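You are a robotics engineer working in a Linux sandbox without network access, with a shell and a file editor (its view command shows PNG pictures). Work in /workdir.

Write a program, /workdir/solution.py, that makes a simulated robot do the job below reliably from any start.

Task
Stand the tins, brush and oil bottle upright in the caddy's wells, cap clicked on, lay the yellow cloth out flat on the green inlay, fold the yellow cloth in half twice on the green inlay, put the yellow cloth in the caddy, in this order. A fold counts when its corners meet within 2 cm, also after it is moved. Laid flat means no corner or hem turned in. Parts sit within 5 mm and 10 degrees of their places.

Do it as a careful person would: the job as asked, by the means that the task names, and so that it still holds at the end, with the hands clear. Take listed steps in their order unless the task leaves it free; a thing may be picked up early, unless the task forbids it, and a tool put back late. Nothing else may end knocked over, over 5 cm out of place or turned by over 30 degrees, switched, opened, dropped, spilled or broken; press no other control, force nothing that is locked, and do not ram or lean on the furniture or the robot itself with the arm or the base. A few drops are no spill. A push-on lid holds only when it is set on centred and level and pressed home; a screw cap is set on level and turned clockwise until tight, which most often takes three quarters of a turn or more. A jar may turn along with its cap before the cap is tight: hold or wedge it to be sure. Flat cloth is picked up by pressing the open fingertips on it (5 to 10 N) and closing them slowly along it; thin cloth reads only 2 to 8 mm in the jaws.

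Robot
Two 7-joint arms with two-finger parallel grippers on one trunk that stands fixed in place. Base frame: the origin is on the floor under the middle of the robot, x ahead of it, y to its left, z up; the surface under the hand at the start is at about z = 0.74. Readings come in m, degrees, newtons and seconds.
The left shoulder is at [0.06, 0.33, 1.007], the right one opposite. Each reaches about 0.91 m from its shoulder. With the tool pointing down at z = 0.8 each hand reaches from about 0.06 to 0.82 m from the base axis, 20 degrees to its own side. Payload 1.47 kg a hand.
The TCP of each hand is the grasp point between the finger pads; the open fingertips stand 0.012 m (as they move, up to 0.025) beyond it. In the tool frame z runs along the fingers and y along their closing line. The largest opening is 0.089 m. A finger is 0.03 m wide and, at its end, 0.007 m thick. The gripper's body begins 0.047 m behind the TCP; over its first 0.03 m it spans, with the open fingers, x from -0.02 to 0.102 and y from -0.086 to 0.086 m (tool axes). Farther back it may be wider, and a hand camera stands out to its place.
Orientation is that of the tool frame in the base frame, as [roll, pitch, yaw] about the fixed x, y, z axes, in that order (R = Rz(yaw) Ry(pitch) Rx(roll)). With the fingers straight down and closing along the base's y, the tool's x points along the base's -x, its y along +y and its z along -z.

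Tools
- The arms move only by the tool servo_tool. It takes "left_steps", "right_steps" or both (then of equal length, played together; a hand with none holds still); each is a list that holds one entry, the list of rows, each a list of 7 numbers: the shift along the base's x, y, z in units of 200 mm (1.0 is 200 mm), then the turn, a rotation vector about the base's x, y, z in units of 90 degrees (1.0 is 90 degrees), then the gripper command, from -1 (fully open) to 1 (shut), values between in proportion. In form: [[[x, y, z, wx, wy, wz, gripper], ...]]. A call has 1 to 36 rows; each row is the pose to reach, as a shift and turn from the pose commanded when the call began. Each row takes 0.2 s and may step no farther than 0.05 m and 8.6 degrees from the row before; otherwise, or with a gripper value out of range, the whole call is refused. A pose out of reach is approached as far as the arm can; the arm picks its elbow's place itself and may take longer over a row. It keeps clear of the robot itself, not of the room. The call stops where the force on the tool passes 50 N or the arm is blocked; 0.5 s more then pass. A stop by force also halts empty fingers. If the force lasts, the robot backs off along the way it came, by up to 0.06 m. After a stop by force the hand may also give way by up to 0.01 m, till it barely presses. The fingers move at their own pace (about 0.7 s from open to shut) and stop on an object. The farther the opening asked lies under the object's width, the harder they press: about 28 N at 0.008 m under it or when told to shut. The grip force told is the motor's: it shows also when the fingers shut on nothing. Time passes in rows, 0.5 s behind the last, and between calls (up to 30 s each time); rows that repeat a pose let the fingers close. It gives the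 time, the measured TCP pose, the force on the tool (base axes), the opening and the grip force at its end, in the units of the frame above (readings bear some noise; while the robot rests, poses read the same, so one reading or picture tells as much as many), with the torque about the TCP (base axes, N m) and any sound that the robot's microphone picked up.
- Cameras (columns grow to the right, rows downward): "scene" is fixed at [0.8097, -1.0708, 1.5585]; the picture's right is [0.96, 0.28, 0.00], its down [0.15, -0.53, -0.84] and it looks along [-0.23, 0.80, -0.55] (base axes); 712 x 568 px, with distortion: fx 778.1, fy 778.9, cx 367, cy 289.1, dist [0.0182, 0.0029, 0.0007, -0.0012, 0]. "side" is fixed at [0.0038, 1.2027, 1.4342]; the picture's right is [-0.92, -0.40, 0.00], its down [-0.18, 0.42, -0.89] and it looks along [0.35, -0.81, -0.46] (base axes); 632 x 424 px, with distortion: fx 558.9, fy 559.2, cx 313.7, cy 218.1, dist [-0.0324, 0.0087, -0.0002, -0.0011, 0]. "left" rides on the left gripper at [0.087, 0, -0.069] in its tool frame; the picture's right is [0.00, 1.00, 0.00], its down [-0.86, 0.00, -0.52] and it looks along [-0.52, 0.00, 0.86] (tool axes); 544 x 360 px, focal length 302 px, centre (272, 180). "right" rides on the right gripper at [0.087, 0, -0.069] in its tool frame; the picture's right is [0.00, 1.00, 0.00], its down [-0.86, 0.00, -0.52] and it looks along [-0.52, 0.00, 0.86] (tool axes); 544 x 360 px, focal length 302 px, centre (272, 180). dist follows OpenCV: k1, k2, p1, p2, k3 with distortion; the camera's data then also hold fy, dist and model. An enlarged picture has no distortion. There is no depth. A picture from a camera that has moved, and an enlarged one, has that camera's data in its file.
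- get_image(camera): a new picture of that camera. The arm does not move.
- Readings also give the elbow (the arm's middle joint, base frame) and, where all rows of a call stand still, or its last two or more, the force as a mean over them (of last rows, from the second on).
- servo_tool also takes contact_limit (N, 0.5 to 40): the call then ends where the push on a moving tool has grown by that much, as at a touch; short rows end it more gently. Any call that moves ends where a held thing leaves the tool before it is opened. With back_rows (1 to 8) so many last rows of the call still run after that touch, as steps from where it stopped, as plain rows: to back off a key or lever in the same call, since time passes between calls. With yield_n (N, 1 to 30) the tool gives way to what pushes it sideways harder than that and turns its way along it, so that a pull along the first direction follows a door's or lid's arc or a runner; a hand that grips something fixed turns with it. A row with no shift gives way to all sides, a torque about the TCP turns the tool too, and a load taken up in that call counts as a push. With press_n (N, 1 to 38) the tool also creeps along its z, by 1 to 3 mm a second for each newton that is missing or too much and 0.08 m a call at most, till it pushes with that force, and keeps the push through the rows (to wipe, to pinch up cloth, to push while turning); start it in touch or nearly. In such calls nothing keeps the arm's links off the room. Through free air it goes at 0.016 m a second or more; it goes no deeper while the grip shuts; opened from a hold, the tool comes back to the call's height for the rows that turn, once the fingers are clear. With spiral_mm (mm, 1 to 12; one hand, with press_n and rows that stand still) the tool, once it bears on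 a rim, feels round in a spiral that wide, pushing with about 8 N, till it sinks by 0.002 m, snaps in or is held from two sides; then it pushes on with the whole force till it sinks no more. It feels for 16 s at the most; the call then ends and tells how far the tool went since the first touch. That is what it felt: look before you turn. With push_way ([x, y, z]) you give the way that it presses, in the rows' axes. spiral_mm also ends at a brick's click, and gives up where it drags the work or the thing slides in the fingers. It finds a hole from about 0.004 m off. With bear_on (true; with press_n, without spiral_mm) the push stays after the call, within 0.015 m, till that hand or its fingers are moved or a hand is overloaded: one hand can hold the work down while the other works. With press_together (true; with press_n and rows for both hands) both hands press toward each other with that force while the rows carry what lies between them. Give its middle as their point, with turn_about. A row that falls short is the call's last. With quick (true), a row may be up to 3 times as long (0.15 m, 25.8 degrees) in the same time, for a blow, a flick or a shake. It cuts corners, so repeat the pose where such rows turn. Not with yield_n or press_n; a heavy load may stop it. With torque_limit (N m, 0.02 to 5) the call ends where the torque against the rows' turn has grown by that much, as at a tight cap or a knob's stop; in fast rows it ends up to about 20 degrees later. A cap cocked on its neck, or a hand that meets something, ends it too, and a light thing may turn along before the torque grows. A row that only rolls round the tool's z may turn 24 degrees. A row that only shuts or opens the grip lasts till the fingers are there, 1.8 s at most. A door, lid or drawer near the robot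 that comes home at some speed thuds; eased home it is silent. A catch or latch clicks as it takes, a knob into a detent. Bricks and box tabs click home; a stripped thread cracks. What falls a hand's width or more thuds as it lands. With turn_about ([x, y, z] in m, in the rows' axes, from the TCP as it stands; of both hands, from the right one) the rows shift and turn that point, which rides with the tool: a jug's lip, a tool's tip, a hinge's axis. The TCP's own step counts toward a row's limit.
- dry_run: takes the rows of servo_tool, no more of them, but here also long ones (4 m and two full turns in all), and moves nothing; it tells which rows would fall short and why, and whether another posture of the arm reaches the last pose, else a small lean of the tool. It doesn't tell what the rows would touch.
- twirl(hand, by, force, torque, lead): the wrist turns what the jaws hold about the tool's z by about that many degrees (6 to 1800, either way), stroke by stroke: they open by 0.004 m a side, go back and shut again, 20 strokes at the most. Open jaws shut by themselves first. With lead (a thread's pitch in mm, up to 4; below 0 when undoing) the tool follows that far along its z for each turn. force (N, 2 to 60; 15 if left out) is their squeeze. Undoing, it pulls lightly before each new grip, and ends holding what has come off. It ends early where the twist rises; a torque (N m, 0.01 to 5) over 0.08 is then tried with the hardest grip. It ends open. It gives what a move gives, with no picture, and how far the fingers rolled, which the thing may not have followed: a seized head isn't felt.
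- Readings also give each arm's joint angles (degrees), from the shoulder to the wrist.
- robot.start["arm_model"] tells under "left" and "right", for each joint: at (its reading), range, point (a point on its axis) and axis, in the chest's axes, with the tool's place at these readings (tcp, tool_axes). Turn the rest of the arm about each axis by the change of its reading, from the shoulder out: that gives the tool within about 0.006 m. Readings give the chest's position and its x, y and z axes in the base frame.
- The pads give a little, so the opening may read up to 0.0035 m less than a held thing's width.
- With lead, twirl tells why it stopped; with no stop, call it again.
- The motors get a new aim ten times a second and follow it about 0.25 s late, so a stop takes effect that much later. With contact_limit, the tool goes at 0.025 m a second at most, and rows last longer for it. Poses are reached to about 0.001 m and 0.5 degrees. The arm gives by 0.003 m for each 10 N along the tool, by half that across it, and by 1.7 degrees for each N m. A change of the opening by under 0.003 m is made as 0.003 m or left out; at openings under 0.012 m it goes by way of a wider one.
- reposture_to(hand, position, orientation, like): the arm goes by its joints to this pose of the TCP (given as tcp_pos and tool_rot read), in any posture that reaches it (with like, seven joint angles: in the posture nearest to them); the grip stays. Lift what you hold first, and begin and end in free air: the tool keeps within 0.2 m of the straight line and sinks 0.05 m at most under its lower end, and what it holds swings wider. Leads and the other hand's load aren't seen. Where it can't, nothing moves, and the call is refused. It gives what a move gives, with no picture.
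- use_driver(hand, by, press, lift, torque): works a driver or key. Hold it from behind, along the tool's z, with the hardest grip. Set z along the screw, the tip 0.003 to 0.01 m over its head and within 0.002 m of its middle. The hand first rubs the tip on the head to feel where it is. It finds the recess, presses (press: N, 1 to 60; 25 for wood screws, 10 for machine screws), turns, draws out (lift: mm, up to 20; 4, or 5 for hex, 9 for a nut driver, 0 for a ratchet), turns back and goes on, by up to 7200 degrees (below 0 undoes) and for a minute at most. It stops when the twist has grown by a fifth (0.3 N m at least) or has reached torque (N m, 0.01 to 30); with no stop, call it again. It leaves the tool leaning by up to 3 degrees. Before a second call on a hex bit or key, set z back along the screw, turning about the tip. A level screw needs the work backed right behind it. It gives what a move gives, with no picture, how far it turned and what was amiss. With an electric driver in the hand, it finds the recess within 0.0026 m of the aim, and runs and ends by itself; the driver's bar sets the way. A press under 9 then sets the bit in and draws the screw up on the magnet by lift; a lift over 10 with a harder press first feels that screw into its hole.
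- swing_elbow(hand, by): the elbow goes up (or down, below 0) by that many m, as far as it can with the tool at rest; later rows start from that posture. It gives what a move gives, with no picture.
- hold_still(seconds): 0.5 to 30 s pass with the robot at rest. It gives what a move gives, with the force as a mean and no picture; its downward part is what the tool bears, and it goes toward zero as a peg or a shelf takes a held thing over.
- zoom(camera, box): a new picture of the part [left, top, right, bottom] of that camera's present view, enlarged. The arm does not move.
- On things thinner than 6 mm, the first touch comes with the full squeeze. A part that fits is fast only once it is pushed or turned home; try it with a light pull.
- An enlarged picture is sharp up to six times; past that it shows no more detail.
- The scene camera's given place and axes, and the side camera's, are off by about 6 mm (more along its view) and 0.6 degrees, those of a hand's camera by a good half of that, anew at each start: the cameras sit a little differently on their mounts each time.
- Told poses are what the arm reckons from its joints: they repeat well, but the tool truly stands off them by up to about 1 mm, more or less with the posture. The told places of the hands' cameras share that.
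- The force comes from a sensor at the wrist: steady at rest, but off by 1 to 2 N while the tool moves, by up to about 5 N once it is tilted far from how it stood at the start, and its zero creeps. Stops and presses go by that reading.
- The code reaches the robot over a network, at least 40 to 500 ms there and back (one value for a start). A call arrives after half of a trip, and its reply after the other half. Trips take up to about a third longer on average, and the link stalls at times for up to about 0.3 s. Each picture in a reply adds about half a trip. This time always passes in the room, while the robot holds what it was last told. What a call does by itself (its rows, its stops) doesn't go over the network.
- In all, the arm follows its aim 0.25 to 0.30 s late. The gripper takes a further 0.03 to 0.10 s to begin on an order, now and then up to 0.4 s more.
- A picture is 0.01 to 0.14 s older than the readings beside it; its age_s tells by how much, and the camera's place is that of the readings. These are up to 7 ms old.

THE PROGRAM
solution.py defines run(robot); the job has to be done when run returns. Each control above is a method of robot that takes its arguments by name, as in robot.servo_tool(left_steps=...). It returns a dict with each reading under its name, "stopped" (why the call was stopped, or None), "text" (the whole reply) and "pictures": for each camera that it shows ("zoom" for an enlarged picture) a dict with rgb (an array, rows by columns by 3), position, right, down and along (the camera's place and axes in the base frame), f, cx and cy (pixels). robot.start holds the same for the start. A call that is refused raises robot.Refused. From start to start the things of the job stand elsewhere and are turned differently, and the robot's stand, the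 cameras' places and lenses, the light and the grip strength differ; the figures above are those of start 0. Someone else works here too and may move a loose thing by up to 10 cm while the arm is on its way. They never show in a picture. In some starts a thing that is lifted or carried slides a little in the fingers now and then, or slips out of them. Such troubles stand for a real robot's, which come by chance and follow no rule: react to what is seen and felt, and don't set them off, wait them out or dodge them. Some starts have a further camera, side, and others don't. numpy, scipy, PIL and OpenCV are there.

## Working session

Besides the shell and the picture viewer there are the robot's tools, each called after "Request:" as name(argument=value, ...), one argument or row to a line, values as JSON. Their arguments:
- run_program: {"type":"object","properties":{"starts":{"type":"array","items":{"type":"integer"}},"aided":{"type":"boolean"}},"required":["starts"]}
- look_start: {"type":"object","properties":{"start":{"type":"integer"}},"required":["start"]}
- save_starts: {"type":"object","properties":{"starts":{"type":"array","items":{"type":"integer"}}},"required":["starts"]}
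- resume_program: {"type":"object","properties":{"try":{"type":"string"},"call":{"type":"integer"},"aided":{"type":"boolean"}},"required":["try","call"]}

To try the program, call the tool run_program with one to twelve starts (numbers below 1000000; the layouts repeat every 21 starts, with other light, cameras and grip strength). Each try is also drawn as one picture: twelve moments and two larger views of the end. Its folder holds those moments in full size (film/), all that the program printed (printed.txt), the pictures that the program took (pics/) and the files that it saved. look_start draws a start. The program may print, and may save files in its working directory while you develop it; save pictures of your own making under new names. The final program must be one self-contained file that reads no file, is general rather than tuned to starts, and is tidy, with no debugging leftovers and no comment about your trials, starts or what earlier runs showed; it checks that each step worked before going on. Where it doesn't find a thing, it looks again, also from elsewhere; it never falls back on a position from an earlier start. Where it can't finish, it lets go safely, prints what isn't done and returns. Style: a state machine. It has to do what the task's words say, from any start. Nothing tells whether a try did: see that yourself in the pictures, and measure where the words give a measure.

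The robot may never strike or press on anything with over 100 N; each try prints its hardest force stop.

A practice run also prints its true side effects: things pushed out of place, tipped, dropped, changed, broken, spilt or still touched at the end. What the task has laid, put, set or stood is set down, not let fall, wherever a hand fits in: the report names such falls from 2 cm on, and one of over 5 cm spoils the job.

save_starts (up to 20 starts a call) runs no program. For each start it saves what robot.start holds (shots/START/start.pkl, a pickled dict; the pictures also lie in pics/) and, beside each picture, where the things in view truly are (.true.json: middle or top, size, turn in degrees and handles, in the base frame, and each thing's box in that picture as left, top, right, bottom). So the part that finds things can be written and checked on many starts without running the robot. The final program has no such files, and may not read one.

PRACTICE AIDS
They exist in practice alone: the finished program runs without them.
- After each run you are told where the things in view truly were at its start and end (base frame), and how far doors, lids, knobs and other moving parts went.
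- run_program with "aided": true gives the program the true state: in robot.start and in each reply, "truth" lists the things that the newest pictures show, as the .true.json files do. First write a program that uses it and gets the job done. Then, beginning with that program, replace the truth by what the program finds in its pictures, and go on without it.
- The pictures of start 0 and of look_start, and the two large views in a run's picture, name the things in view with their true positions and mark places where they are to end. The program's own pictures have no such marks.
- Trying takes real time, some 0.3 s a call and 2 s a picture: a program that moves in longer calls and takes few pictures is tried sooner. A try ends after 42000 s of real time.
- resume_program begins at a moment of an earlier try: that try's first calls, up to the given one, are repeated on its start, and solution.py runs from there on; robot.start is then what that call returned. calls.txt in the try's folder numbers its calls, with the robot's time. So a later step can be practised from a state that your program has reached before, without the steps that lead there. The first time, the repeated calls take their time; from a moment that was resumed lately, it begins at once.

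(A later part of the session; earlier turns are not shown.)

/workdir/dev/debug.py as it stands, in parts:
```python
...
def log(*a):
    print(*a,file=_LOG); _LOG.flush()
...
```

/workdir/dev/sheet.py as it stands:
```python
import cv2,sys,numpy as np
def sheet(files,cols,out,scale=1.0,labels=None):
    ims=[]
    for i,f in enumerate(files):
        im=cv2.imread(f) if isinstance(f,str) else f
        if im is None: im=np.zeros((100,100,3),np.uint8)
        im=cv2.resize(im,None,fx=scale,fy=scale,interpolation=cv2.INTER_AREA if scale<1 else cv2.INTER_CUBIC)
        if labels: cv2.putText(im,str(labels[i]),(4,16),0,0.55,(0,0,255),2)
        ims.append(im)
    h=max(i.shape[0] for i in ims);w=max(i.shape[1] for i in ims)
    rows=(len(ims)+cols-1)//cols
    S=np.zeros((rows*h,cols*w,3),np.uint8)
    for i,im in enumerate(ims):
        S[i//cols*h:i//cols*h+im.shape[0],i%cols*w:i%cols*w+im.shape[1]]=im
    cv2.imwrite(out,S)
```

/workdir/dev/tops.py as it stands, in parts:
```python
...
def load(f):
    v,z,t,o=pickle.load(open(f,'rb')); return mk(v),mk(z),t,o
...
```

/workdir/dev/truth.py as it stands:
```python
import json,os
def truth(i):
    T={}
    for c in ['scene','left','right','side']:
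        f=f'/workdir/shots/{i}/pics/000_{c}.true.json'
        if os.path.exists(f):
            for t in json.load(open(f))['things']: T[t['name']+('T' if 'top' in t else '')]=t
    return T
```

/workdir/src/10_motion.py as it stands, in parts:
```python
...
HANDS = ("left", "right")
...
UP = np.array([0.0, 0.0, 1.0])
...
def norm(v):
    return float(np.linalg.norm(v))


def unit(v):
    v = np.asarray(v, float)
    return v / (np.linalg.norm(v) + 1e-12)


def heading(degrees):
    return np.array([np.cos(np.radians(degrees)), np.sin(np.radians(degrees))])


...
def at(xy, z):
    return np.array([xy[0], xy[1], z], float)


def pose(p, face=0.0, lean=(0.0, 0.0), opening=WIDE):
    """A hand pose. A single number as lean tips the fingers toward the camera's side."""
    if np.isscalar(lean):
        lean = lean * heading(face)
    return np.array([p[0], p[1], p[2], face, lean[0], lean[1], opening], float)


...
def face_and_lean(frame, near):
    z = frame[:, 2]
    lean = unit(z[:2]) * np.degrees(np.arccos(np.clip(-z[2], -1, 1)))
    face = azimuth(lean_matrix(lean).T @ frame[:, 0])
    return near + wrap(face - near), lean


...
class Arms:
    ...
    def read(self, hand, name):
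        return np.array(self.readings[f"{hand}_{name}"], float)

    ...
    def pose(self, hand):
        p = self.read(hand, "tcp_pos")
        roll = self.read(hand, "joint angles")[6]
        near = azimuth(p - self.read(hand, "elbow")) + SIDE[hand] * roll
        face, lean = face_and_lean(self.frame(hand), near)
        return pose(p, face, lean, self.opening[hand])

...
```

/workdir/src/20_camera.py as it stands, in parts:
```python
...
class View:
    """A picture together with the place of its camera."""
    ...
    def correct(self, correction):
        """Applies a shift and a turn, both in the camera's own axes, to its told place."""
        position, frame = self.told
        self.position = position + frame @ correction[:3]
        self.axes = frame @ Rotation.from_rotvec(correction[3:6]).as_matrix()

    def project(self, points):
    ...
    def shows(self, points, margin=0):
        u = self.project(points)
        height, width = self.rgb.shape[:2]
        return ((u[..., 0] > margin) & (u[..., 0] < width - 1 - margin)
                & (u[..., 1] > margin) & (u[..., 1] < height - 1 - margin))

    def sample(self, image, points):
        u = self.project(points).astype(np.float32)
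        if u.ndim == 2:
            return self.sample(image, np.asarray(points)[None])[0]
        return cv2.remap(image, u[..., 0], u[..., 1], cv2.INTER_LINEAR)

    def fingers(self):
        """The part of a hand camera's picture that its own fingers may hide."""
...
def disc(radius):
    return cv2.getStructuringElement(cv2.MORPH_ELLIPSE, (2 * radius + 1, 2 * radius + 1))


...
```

View /workdir/dev/a.png

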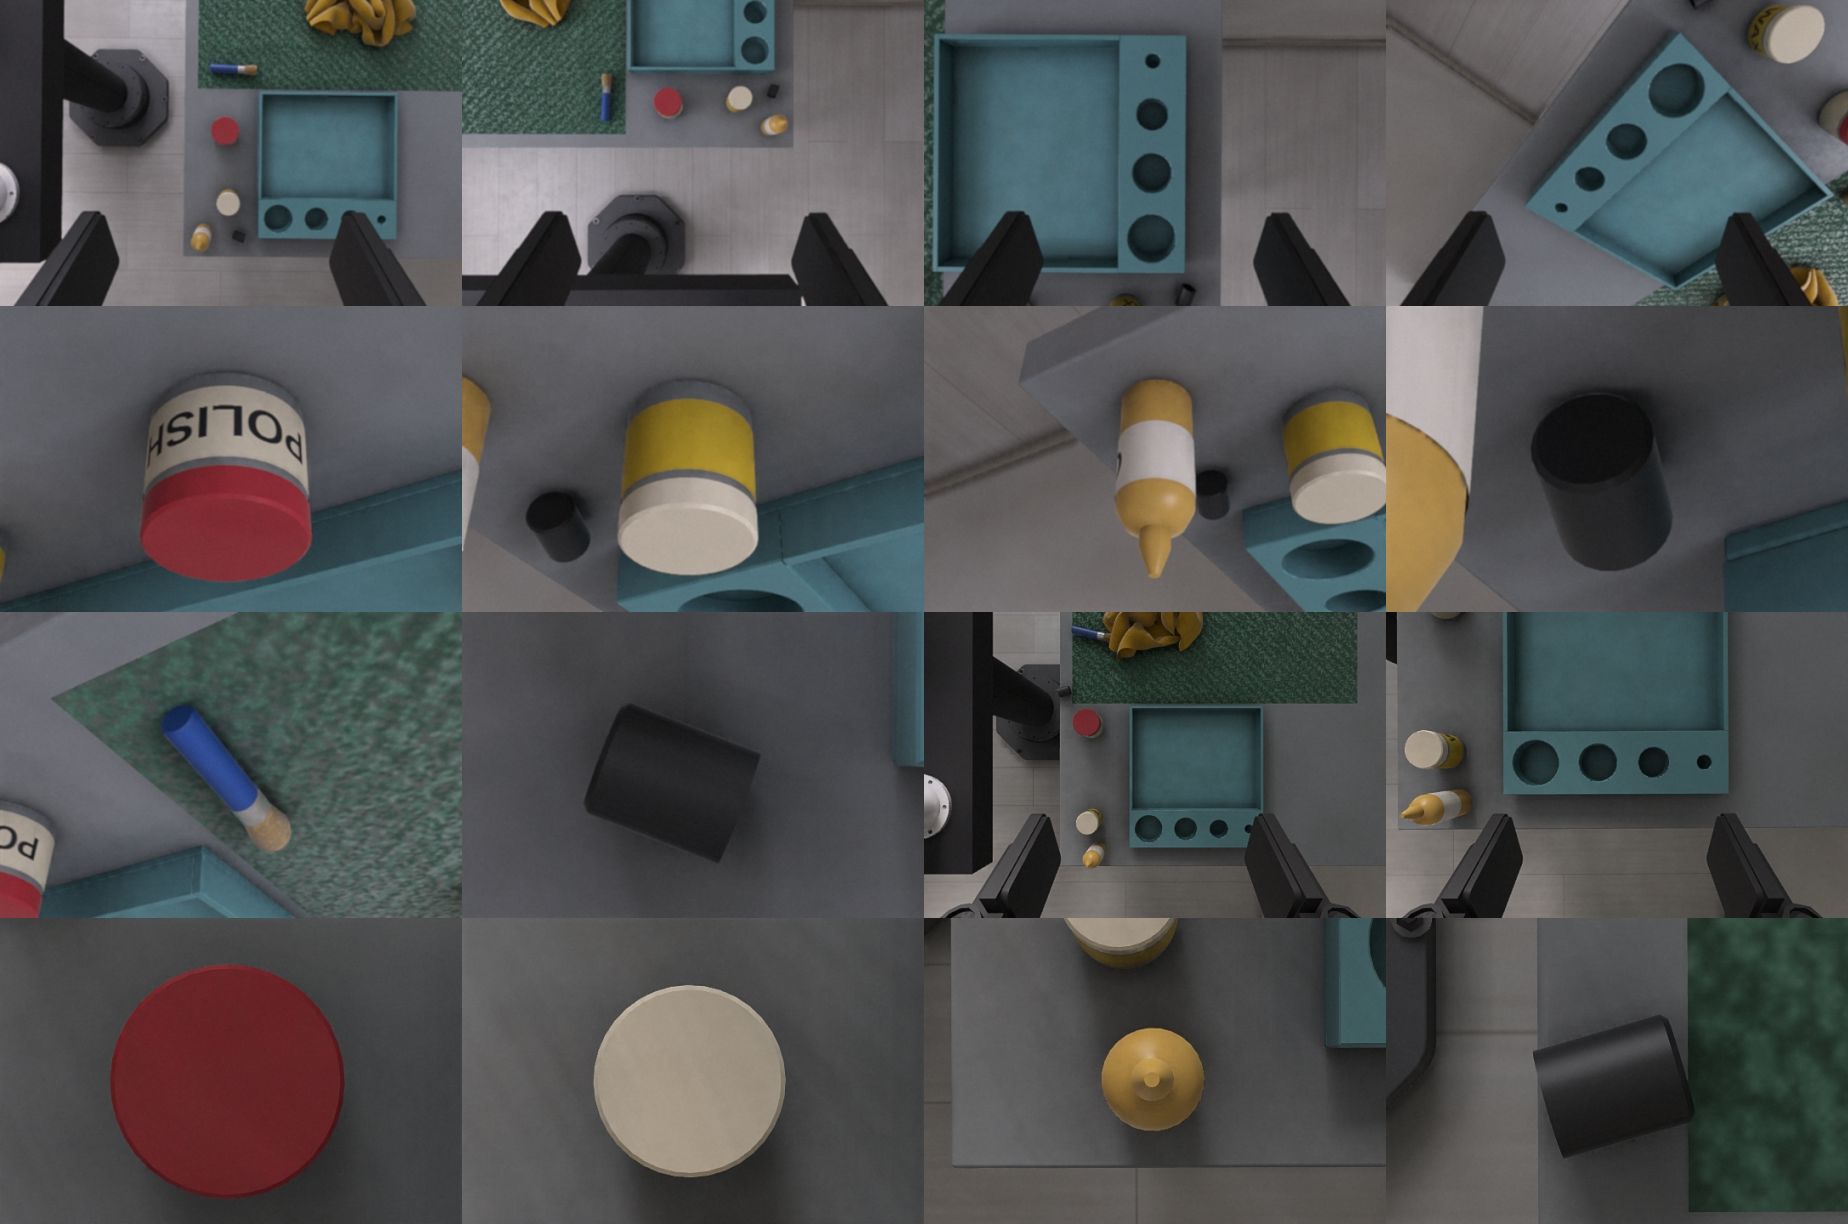

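```bash
cd /workdir; cat > dev/env.py <<'E'
import sys,glob,pickle,numpy as np,cv2,os
sys.path.insert(0,'/workdir/dev')
from sheet import sheet
from truth import truth
for _f in sorted(glob.glob('/workdir/src/*.py')):
    exec(compile(open(_f).read(),_f,'exec'),globals())
np.set_printoptions(precision=4,suppress=True,linewidth=170)
def mk(d):
    v=View.__new__(View); v.__dict__.update(d); return v
def startview(i,cam):
    d=pickle.load(open(f'/workdir/shots/{i}/start.pkl','rb'))
    tool=None
    if cam in HANDS:
        R=Rotation.from_euler('xyz',d[cam+'_tool_rot'],degrees=True).as_matrix(); f,l=face_and_lean(R,180)
        tool=pose(d[cam+'_tcp_pos'],f,l,0.089)
    return View(d['pictures'][cam],tool)
def bgr(v): return np.ascontiguousarray(v.rgb[...,::-1])
E
python3 - <<'E'
exec(open('/workdir/dev/env.py').read())
rows={}
for i in range(40):
    T=truth(i if i<21 else i-21); v=startview(i,'right'); c=np.array(T['caddy']['centre']); F=v.fingers()
    def col(P,r=1):
        P=np.atleast_2d(P); ok=v.shows(P,3); u=np.round(v.project(P[ok])).astype(int)
        px=[v.rgb[y-r:y+r+1,x-r:x+r+1].reshape(-1,3).mean(0) for x,y in u if not F[y,x]]
        return np.median(px,0) if px else None
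    tab=col([c+[-0.135,y,-0.013] for y in np.linspace(-0.12,0.12,15)]+[c+[-0.25,y,-0.013] for y in np.linspace(-0.12,0.12,15)])
    if tab is None: continue
    def o(n): return np.array(T[n]['centre'])
    br=heading(T['dusting brush']['yaw'])
    S={'table':tab,'caddy':col([c+[x,0.03,-0.008] for x in (-0.05,0,0.05)]),'inlay':col([c+[x,0.16,-0.013] for x in np.linspace(-0.2,0.1,10)],3),'red':col(o('polish tin')+[0,0,0.022]),'cream':col(o('wax tin')+[0,0,0.022]),'amber':col([o('oil bottle')+[x,y,0.02] for x in(-0.005,0.005) for y in (-0.005,0.005)]),'cap':col(o('black bottle cap')),'blue':col(o('dusting brush')-at(br*0.02,0),0),'cloth':col([o('yellow cloth')+[x,y,0.01] for x in (-0.02,0,0.02) for y in (-0.02,0,0.02)]),'floor':col([c+[-0.33,y,-0.013] for y in np.linspace(-0.12,0.12,15)])}
    for k,p in S.items():
        if p is None: continue
        w=p/tab; rows.setdefault(k,[]).append([*(p/p.sum()),p.mean(),*(w/w.sum()),w.mean()])
for k,r in rows.items():
    r=np.array(r); print(f'{k:6s}{len(r):3d} lo',np.round(np.percentile(r,3,0),3),'\n          hi',np.round(np.percentile(r,97,0),3))
E
```

```text
table  39 lo [ 0.31   0.323  0.3   78.777  0.333  0.333  0.333  1.   ] 
          hi [  0.362   0.343   0.349 131.885   0.333   0.333   0.333   1.   ]
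caddy  39 lo [ 0.238  0.359  0.356 95.374  0.225  0.356  0.372  0.917] 
          hi [  0.273   0.375   0.397 152.997   0.262   0.379   0.399   1.367]
inlay  39 lo [ 0.269  0.372  0.303 56.396  0.254  0.375  0.321  0.532] 
          hi [ 0.31   0.395  0.349 94.308  0.297  0.399  0.346  0.837]
red    33 lo [ 0.546  0.197  0.202 77.797  0.532  0.197  0.216  0.795] 
          hi [  0.597   0.22    0.239 118.973   0.585   0.225   0.25    1.043]
cream  35 lo [  0.344   0.332   0.279 159.759   0.328   0.332   0.294   1.497] 
          hi [  0.376   0.346   0.316 230.363   0.37    0.353   0.322   2.238]
amber  36 lo [  0.421   0.349   0.172 102.332   0.412   0.35    0.182   1.113] 
          hi [  0.474   0.367   0.217 194.115   0.462   0.38    0.229   1.555]
cap    33 lo [ 0.317  0.324  0.307 35.538  0.298  0.324  0.317  0.338] 
          hi [ 0.358  0.342  0.349 80.433  0.35   0.35   0.356  0.586]
blue   32 lo [ 0.179  0.284  0.451 37.293  0.166  0.277  0.484  0.478] 
          hi [  0.244   0.319   0.528 107.08    0.223   0.308   0.547   0.961]
cloth  26 lo [ 0.449  0.343  0.114 54.407  0.42   0.347  0.109  0.545] 
          hi [  0.518   0.389   0.214 117.537   0.525   0.389   0.227   1.188]
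floor   8 lo [  0.331   0.332   0.301 119.793   0.308   0.326   0.318   1.227] 
          hi [  0.363   0.34    0.332 161.799   0.35    0.349   0.356   1.497]
```

```bash
cd /workdir; cat > src/30_edges.py <<'E'


# ----------------------------------------------------------------------------
# Fitting a model's edges to a picture
# ----------------------------------------------------------------------------

def edge_image(view):
    if not hasattr(view, "edges"):
        view.edges = cv2.GaussianBlur(np.log(view.rgb.astype(np.float32) + 20), (0, 0), 0.9)
        view.free = cv2.erode((~view.fingers()).astype(np.uint8), disc(2)).astype(np.float32)
    return view.edges


def match_edges(view, points, tangents, reach):
    """Seeks the picture's edge across each model edge point, within `reach` metres.
    Returns the edges' pixels, their normals (in metres per pixel) and weights."""
    image = edge_image(view)
    u = view.project(points)
    t = view.project(points + 1e-3 * tangents) - u
    normals = np.stack([-t[:, 1], t[:, 0]], 1) / (np.linalg.norm(t, axis=1, keepdims=True) + 1e-9)
    metre = view.focal[0] / np.median(np.linalg.norm(points - view.position, axis=1))
    span = max(reach * metre, 2.0)
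    offsets = np.arange(-np.ceil(span + 2), np.ceil(span + 2) + 0.1, 0.5)
    grid = (u[:, None] + offsets[None, :, None] * normals[:, None]).astype(np.float32)
    profile = cv2.remap(image, grid[..., 0], grid[..., 1], cv2.INTER_CUBIC, borderMode=cv2.BORDER_REPLICATE)
    slope = np.linalg.norm(profile[:, 4:] - profile[:, :-4], axis=2)
    offsets = offsets[2:-2]
    best = np.clip(np.argmax(slope * np.exp(-0.5 * (offsets / span) ** 2), 1), 1, len(offsets) - 2)
    a, b, c = (slope[np.arange(len(u)), best + k] for k in (-1, 0, 1))
    found = offsets[best] + 0.5 * np.clip(0.5 * (a - c) / np.minimum(a - 2 * b + c, -1e-6), -1, 1)
    seen = view.shows(points, 3) & (view.sample(view.free, points) > 0.99)
    return u + found[:, None] * normals, normals / metre, seen * np.clip((b - 0.03) / 0.1, 0, 1)


def fit_edges(views, model, start, reaches, prior=None):
    """Fits parameters so that the edges that model(parameters, view) gives lie on the pictures' edges.
    model returns a function of the parameters that yields the points, and their tangents.
    Returns the parameters and the share of the points in view that found their edge."""
    x, share = np.array(start, float), 0.0
    for reach in reaches:
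        matches = []
        for view in views:
            points, tangents = model(x, view)
            matches.append((view, points, *match_edges(view, points(x), tangents, reach)))

        def errors(y):
            found = []
            for view, points, pixels, normals, weights in matches:
                p = points(y)
                found.append(weights * ((view.project(p) - pixels) * normals).sum(1))
            return np.concatenate(found + ([prior(y)] if prior else []))

        x = least_squares(errors, x, loss="cauchy", f_scale=max(reach / 4, 0.0003), x_scale=0.001, max_nfev=12).x
        good = shown = 0
        for view, points, pixels, normals, weights in matches:
            p = points(x)
            close = np.abs(((view.project(p) - pixels) * normals).sum(1)) < max(0.0006, 0.7 * norm(normals[0]))
            good += (close & (weights > 0.3)).sum()
            shown += (view.shows(p, 3) & (view.sample(view.free, p) > 0.99)).sum()
        share = good / max(shown, 20)
    return x, share


def spin(angle):
    """The turn about the vertical by an angle in radians."""
    c, s = np.cos(angle), np.sin(angle)
    return np.array([[c, -s, 0.0], [s, c, 0.0], [0.0, 0.0, 1.0]])


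def ring(centre, radius, count):
    a = np.linspace(0, 2 * np.pi, count, endpoint=False)
    out = np.stack([np.cos(a), np.sin(a), 0 * a], 1)
    return np.array(centre) + radius * out, np.cross(UP, out)


def line(a, b, count):
    return np.linspace(a, b, count), np.tile(unit(np.subtract(b, a)), (count, 1))
E
cat > dev/fitcaddy.py <<'E'
exec(open('/workdir/dev/env.py').read())
for s in [2,6,10,14,17]:
    D,T=pickle.load(open(f'/workdir/runs/008_start{s}/views.pkl','rb'))
    V=[mk(D[k]) for k in ['c0','c1','c2','c3','c4','c5']]
    c=T['caddy']['centre']
    def geo(x):
        P=[ring([x[10+3*k],x[11+3*k],0],x[12+3*k],40) for k in range(4)]
        P+=[line([a*0.125,-0.12,0],[a*0.125,0.12,0],20) for a in(-1,1)]+[line([-0.115,a*0.1325,0],[0.115,a*0.1325,0],20) for a in (-1,1)]+[line([-0.11,x[22],0],[0.11,x[22],0],20)]
        return np.vstack([p[0] for p in P]),np.vstack([p[1] for p in P])
    def model(x,view):
        def points(y):
            view.correct(y[4:10]); return geo(y)[0]@spin(y[2]).T+[y[0],y[1],y[3]]
        return points,geo(x)[1]@spin(x[2]).T
    x0=[c[0],c[1],0,0.766]+[0]*6+[-0.09,-0.098,0.025,-0.02,-0.098,0.021,0.042,-0.098,0.017,0.097,-0.098,0.009,-0.0625]
    x,sh=fit_edges(V,model,x0,[0.01,0.007,0.005,0.003,0.002,0.0015],lambda y:np.r_[y[4:7]*0.05,y[7:10]*0.02])
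    print(s,c,np.round(x[:4],4),np.round(x[4:7]*1000,1),np.round(np.degrees(x[7:10]),2),round(sh,2),'\n   ',np.round(x[10:]*1000,2))
    pickle.dump(x[4:10],open(f'/workdir/dev/corr{s}.pkl','wb'))
    if s==2:
        out=[]
        for v in V[:3]:
            im=cv2.resize(bgr(v),None,fx=2,fy=2)
            for u in v.project(model(x,v)[0](x)): cv2.circle(im,tuple(np.round(u*2+0.5).astype(int)),1,(0,0,255),-1)
            out.append(im)
        sheet(out[:2],2,'/workdir/dev/a.png',0.8)
E
time python3 dev/fitcaddy.py
```

```text
2 [0.698, -0.27, 0.753] [ 0.6998 -0.2715  0.0065  0.7655] [ 1.3 -1.2  5.4] [ 0.34  0.37 -0.7 ] 0.9 
    [-93.82 -96.42  25.68 -23.43 -96.41  20.92  40.   -96.43  16.74  97.29 -96.52   7.43 -60.54]
6 [0.648, -0.32, 0.753] [ 0.6502 -0.32    0.0099  0.7644] [-0.3 -1.3 -1.6] [ 0.09  0.35 -0.37] 0.93 
    [-93.28 -96.81  25.98 -22.96 -96.73  21.34  40.32 -96.73  17.19  97.39 -96.96   7.97 -61.22]
10 [0.548, -0.32, 0.753] [ 0.5509 -0.3195  0.0086  0.7658] [-2.3  0.3 -7.3] [-0.01  0.02 -0.22] 0.94 
    [-93.46 -96.75  25.81 -23.31 -96.72  21.18  39.91 -96.74  17.03  97.16 -96.8    7.89 -61.03]
14 [0.598, -0.271, 0.753] [ 0.6006 -0.2715  0.0012  0.7661] [ 1.2 -0.6 -9.9] [ 0.14 -0.11  0.07] 0.94 
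    [-93.25 -96.81  25.9  -23.05 -96.7   21.22  40.15 -96.73  17.09  97.27 -96.8    7.9  -61.23]
17 [0.548, -0.27, 0.753] [ 0.5471 -0.2706 -0.0003  0.7662] [-1.8 -0.2 -3.7] [-0.01 -0.15  0.38] 0.98 
    [-88.97 -97.59  25.48 -20.04 -97.51  20.87  41.98 -97.51  16.83  97.93 -97.57   7.78 -62.66]
real	0m14.065s
user	0m25.266s
sys	0m0.128s
```

```bash
cd /workdir; ls; ls src dev runs; wc -l src/*.py dev/*.py
```

```text
dev
pics
runs
shots
solution.py
src
start0
dev:
a.png
b.png
base0.py
cloth1.py
corr10.pkl
corr14.pkl
corr17.pkl
corr2.pkl
corr6.pkl
debug.py
e1.py
e2.py
e3.py
e4.py
e5.py
env.py
fitcaddy.py
sheet.py
tops.py
truth.py

runs:
003_start17
004_start0
005_start0
005_start4
005_start9
006_start0
007_start0
007_start1
007_start15
007_start3
007_start7
007_start9
008_start10
008_start14
008_start17
008_start2
008_start6

src:
10_motion.py
20_camera.py
30_edges.py
  249 src/10_motion.py
  169 src/20_camera.py
   77 src/30_edges.py
  115 dev/base0.py
  122 dev/cloth1.py
   38 dev/debug.py
   34 dev/e1.py
   28 dev/e2.py
   26 dev/e3.py
   11 dev/e4.py
   21 dev/e5.py
   17 dev/env.py
   24 dev/fitcaddy.py
   15 dev/sheet.py
   25 dev/tops.py
    8 dev/truth.py
  979 total
```

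```bash
cd /workdir; cat src/10_motion.py
```

```text
import itertools

import cv2
import numpy as np
from scipy import ndimage
from scipy.optimize import least_squares
from scipy.spatial.transform import Rotation

# ----------------------------------------------------------------------------
# Geometry of the robot
#
# A hand pose is the vector [x, y, z, face, lean_x, lean_y, opening]: the TCP,
# the azimuth of the camera's side of the hand, the lean of the fingers from
# straight down (degrees, toward where they point) and the jaws' opening.
# ----------------------------------------------------------------------------

HANDS = ("left", "right")
SIDE = {"left": 1, "right": -1}
SHOULDER = {h: np.array([0.06, 0.33 * SIDE[h], 1.007]) for h in HANDS}
WIDE = 0.089
REACH = 0.632
UP = np.array([0.0, 0.0, 1.0])
CAMERA_MOUNT = np.array([0.087, 0.0, -0.069])


class Trouble(Exception):
    """A step did not work out; the state machine decides what comes next."""


def norm(v):
    return float(np.linalg.norm(v))


def unit(v):
    v = np.asarray(v, float)
    return v / (np.linalg.norm(v) + 1e-12)


def heading(degrees):
    return np.array([np.cos(np.radians(degrees)), np.sin(np.radians(degrees))])


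def azimuth(v):
    return float(np.degrees(np.arctan2(v[1], v[0])))


def wrap(degrees, period=360.0):
    return (degrees + period / 2) % period - period / 2


def across(v):
    return np.array([-v[1], v[0]])


def at(xy, z):
    return np.array([xy[0], xy[1], z], float)


def pose(p, face=0.0, lean=(0.0, 0.0), opening=WIDE):
    """A hand pose. A single number as lean tips the fingers toward the camera's side."""
    if np.isscalar(lean):
        lean = lean * heading(face)
    return np.array([p[0], p[1], p[2], face, lean[0], lean[1], opening], float)


def moved(q, by=(0.0, 0.0, 0.0), z=None, opening=None):
    q = np.array(q, float)
    q[:3] += by
    if z is not None:
        q[2] = z
    if opening is not None:
        q[6] = opening
    return q


def lean_matrix(lean):
    return Rotation.from_rotvec([lean[1], -lean[0], 0.0], degrees=True).as_matrix()


def axes(q):
    """The tool's axes (columns) in the base frame."""
    c, s = heading(q[3])
    return lean_matrix(q[4:6]) @ np.array([[c, s, 0.0], [s, -c, 0.0], [0.0, 0.0, -1.0]])


def face_and_lean(frame, near):
    z = frame[:, 2]
    lean = unit(z[:2]) * np.degrees(np.arccos(np.clip(-z[2], -1, 1)))
    face = azimuth(lean_matrix(lean).T @ frame[:, 0])
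    return near + wrap(face - near), lean


def outward(hand, p):
    return azimuth(np.asarray(p)[:2] - SHOULDER[hand][:2])


def wrist(hand, q):
    z = axes(q)[:, 2]
    flange = q[:3] - 0.247 * z
    d = at(heading(outward(hand, flange)), -0.15)
    return flange - 0.076 * unit(d - (d @ z) * z)


def in_reach(hand, q):
    return (norm(wrist(hand, q) - SHOULDER[hand]) < REACH
            and abs(q[3] - outward(hand, q)) < 160)


def reaching(hand, q):
    """The pose, leaned away from the shoulder as far as it takes to be in reach."""
    q = np.array(q, float)
    away = heading(outward(hand, q))
    while norm(wrist(hand, q) - SHOULDER[hand]) > REACH and norm(q[4:6]) < 80:
        q[4:6] += away
    return q


def tip_length(opening):
    """How far the fingertips stand beyond the TCP."""
    return 0.025 - 0.0131 * ((opening - 0.017) / 0.072) ** 2


def hand_spheres(q):
    """Centres and radii of spheres that cover the hand; the first six cover the fingers."""
    half, tip = q[6] / 2, tip_length(q[6])
    parts = [(x, s * (half + 0.005), tip - 0.007, 0.007) for x in (-0.009, 0, 0.009) for s in (-1, 1)]
    for s in (-1, 1):
        parts += [(0, s * (half + 0.007), tip - 0.026, 0.015), (0, s * (half + 0.016), tip - 0.05, 0.017),
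                  (0, s * (half + 0.026), -0.062, 0.019), (0, s * 0.022, -0.075, 0.033),
                  (0, s * 0.015, -0.115, 0.04)]
    parts += [(0, 0, -z, 0.048) for z in (0.16, 0.2, 0.24, 0.28)]
    parts += [(*CAMERA_MOUNT, 0.021), (0.06, 0, -0.1, 0.014), (-0.05, 0, -0.115, 0.026)]
    parts = np.array(parts)
    return q[:3] + parts[:, :3] @ axes(q).T, parts[:, 3]


def arm_spheres(hand, q):
    """The hand and the forearm, with the elbow taken to be up."""
    centres, radii = hand_spheres(q)
    w = wrist(hand, q)
    span = min(norm(w - SHOULDER[hand]), 0.645)
    along = unit(w - SHOULDER[hand])
    a = (span ** 2 + 0.298 ** 2 - 0.351 ** 2) / (2 * span)
    elbow = SHOULDER[hand] + a * along + np.sqrt(max(0.298 ** 2 - a ** 2, 0)) * unit(UP - along[2] * along)
    forearm = np.linspace(w, elbow, 8)
    return np.vstack([centres, forearm]), np.concatenate([radii, np.full(8, 0.055)])


def gap_between(a, b):
    distance = np.linalg.norm(a[0][:, None] - b[0][None], axis=2)
    return float((distance - a[1][:, None] - b[1][None]).min())


def arms_gap(left, right):
    return gap_between(arm_spheres("left", left), arm_spheres("right", right))


class Arms:
    """Moves the hands along straight pieces between poses and keeps the last readings."""

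    def __init__(self, robot):
        self.robot = robot
        self.readings = robot.start
        self.opening = {h: 0.0 if robot.start[h + "_finger_force"] > 4 else robot.start[h + "_width"]
                        for h in HANDS}

    def call(self, name, **arguments):
        try:
            reply = getattr(self.robot, name)(**arguments)
        except self.robot.Refused as refusal:
            raise Trouble(f"{name} was refused: {refusal}") from None
        if "left_tcp_pos" in reply:
            self.readings = reply
        return reply

    def read(self, hand, name):
        return np.array(self.readings[f"{hand}_{name}"], float)

    def width(self, hand):
        return float(self.read(hand, "width"))

    def force(self, hand):
        return self.read(hand, "wrist_force")

    def frame(self, hand):
        return Rotation.from_euler("xyz", self.read(hand, "tool_rot"), degrees=True).as_matrix()

    def pose(self, hand):
        p = self.read(hand, "tcp_pos")
        roll = self.read(hand, "joint angles")[6]
        near = azimuth(p - self.read(hand, "elbow")) + SIDE[hand] * roll
        face, lean = face_and_lean(self.frame(hand), near)
        return pose(p, face, lean, self.opening[hand])

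    def rows(self, ways, step, turn):
        """Cuts the ways of one or both hands into rows that they play together."""
        last = {h: self.pose(h) for h in ways}
        rows = {h: [] for h in ways}
        for goals in zip(*ways.values()):
            count = 1
            for h, q in zip(ways, goals):
                d = q - last[h]
                count = max(count, int(np.ceil(norm(d[:3]) / step)),
                            int(np.ceil((abs(d[3]) + norm(d[4:6])) / turn)))
            for h, q in zip(ways, goals):
                rows[h] += [last[h] + (q - last[h]) * k / count for k in range(1, count + 1)]
                last[h] = q
        return rows

    def steps(self, hand, rows):
        p, frame = self.read(hand, "tcp_pos"), self.frame(hand)
        return [[[*map(float, (q[:3] - p) / 0.2),
                  *map(float, Rotation.from_matrix(axes(q) @ frame.T).as_rotvec(degrees=True) / 90),
                  float(np.clip(1 - 2 * q[6] / WIDE, -1, 1))] for q in rows]]

    def move(self, ways, step=0.045, turn=7.0, **options):
        """Plays ways ({hand: [poses]}); returns why it was stopped, or None."""
        rows = self.rows(ways, step, turn)
        total, done = len(next(iter(rows.values()))), 0
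        while done < total:
            count = min(36, total - done)
            for h in rows:
                start = self.pose(h)
                swing = [abs(q[3] - start[3]) + norm(q[4:6] - start[4:6]) for q in rows[h][done:done + count]]
                count = min([count] + [max(k, 1) for k, s in enumerate(swing) if s > 125])
            part = {h: rows[h][done:done + count] for h in rows}
            reply = self.call("servo_tool", **{h + "_steps": self.steps(h, part[h]) for h in part}, **options)
            for h in part:
                self.opening[h] = part[h][-1][6]
            done += count
            if reply["stopped"]:
                return reply["stopped"]
            if done < total and any(norm(self.read(h, "tcp_pos") - part[h][-1][:3]) > 0.004 for h in part):
                if any(norm(self.read(h, "tcp_pos") - part[h][-1][:3]) > 0.03 for h in part):
                    return "fell short"
                rows, done = self.rows({h: rows[h][done:] for h in rows}, step * 1.02, turn * 1.02), 0
                total = len(next(iter(rows.values())))
        return None

    def go(self, ways, slack=0.012, **options):
        """A move through free air that has to arrive."""
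        stopped = self.move(ways, **options)
        for h, way in ways.items():
            q = self.pose(h)
            if norm(q[:3] - way[-1][:3]) > slack or norm(q[3:6] - way[-1][3:6]) > 8:
                raise Trouble(f"the {h} hand did not arrive ({stopped or 'out of reach'})")

    def shift(self, hand, by=(0.0, 0.0, 0.0), opening=None, **options):
        return self.move({hand: [moved(self.pose(hand), by, opening=opening)]}, **options)
```

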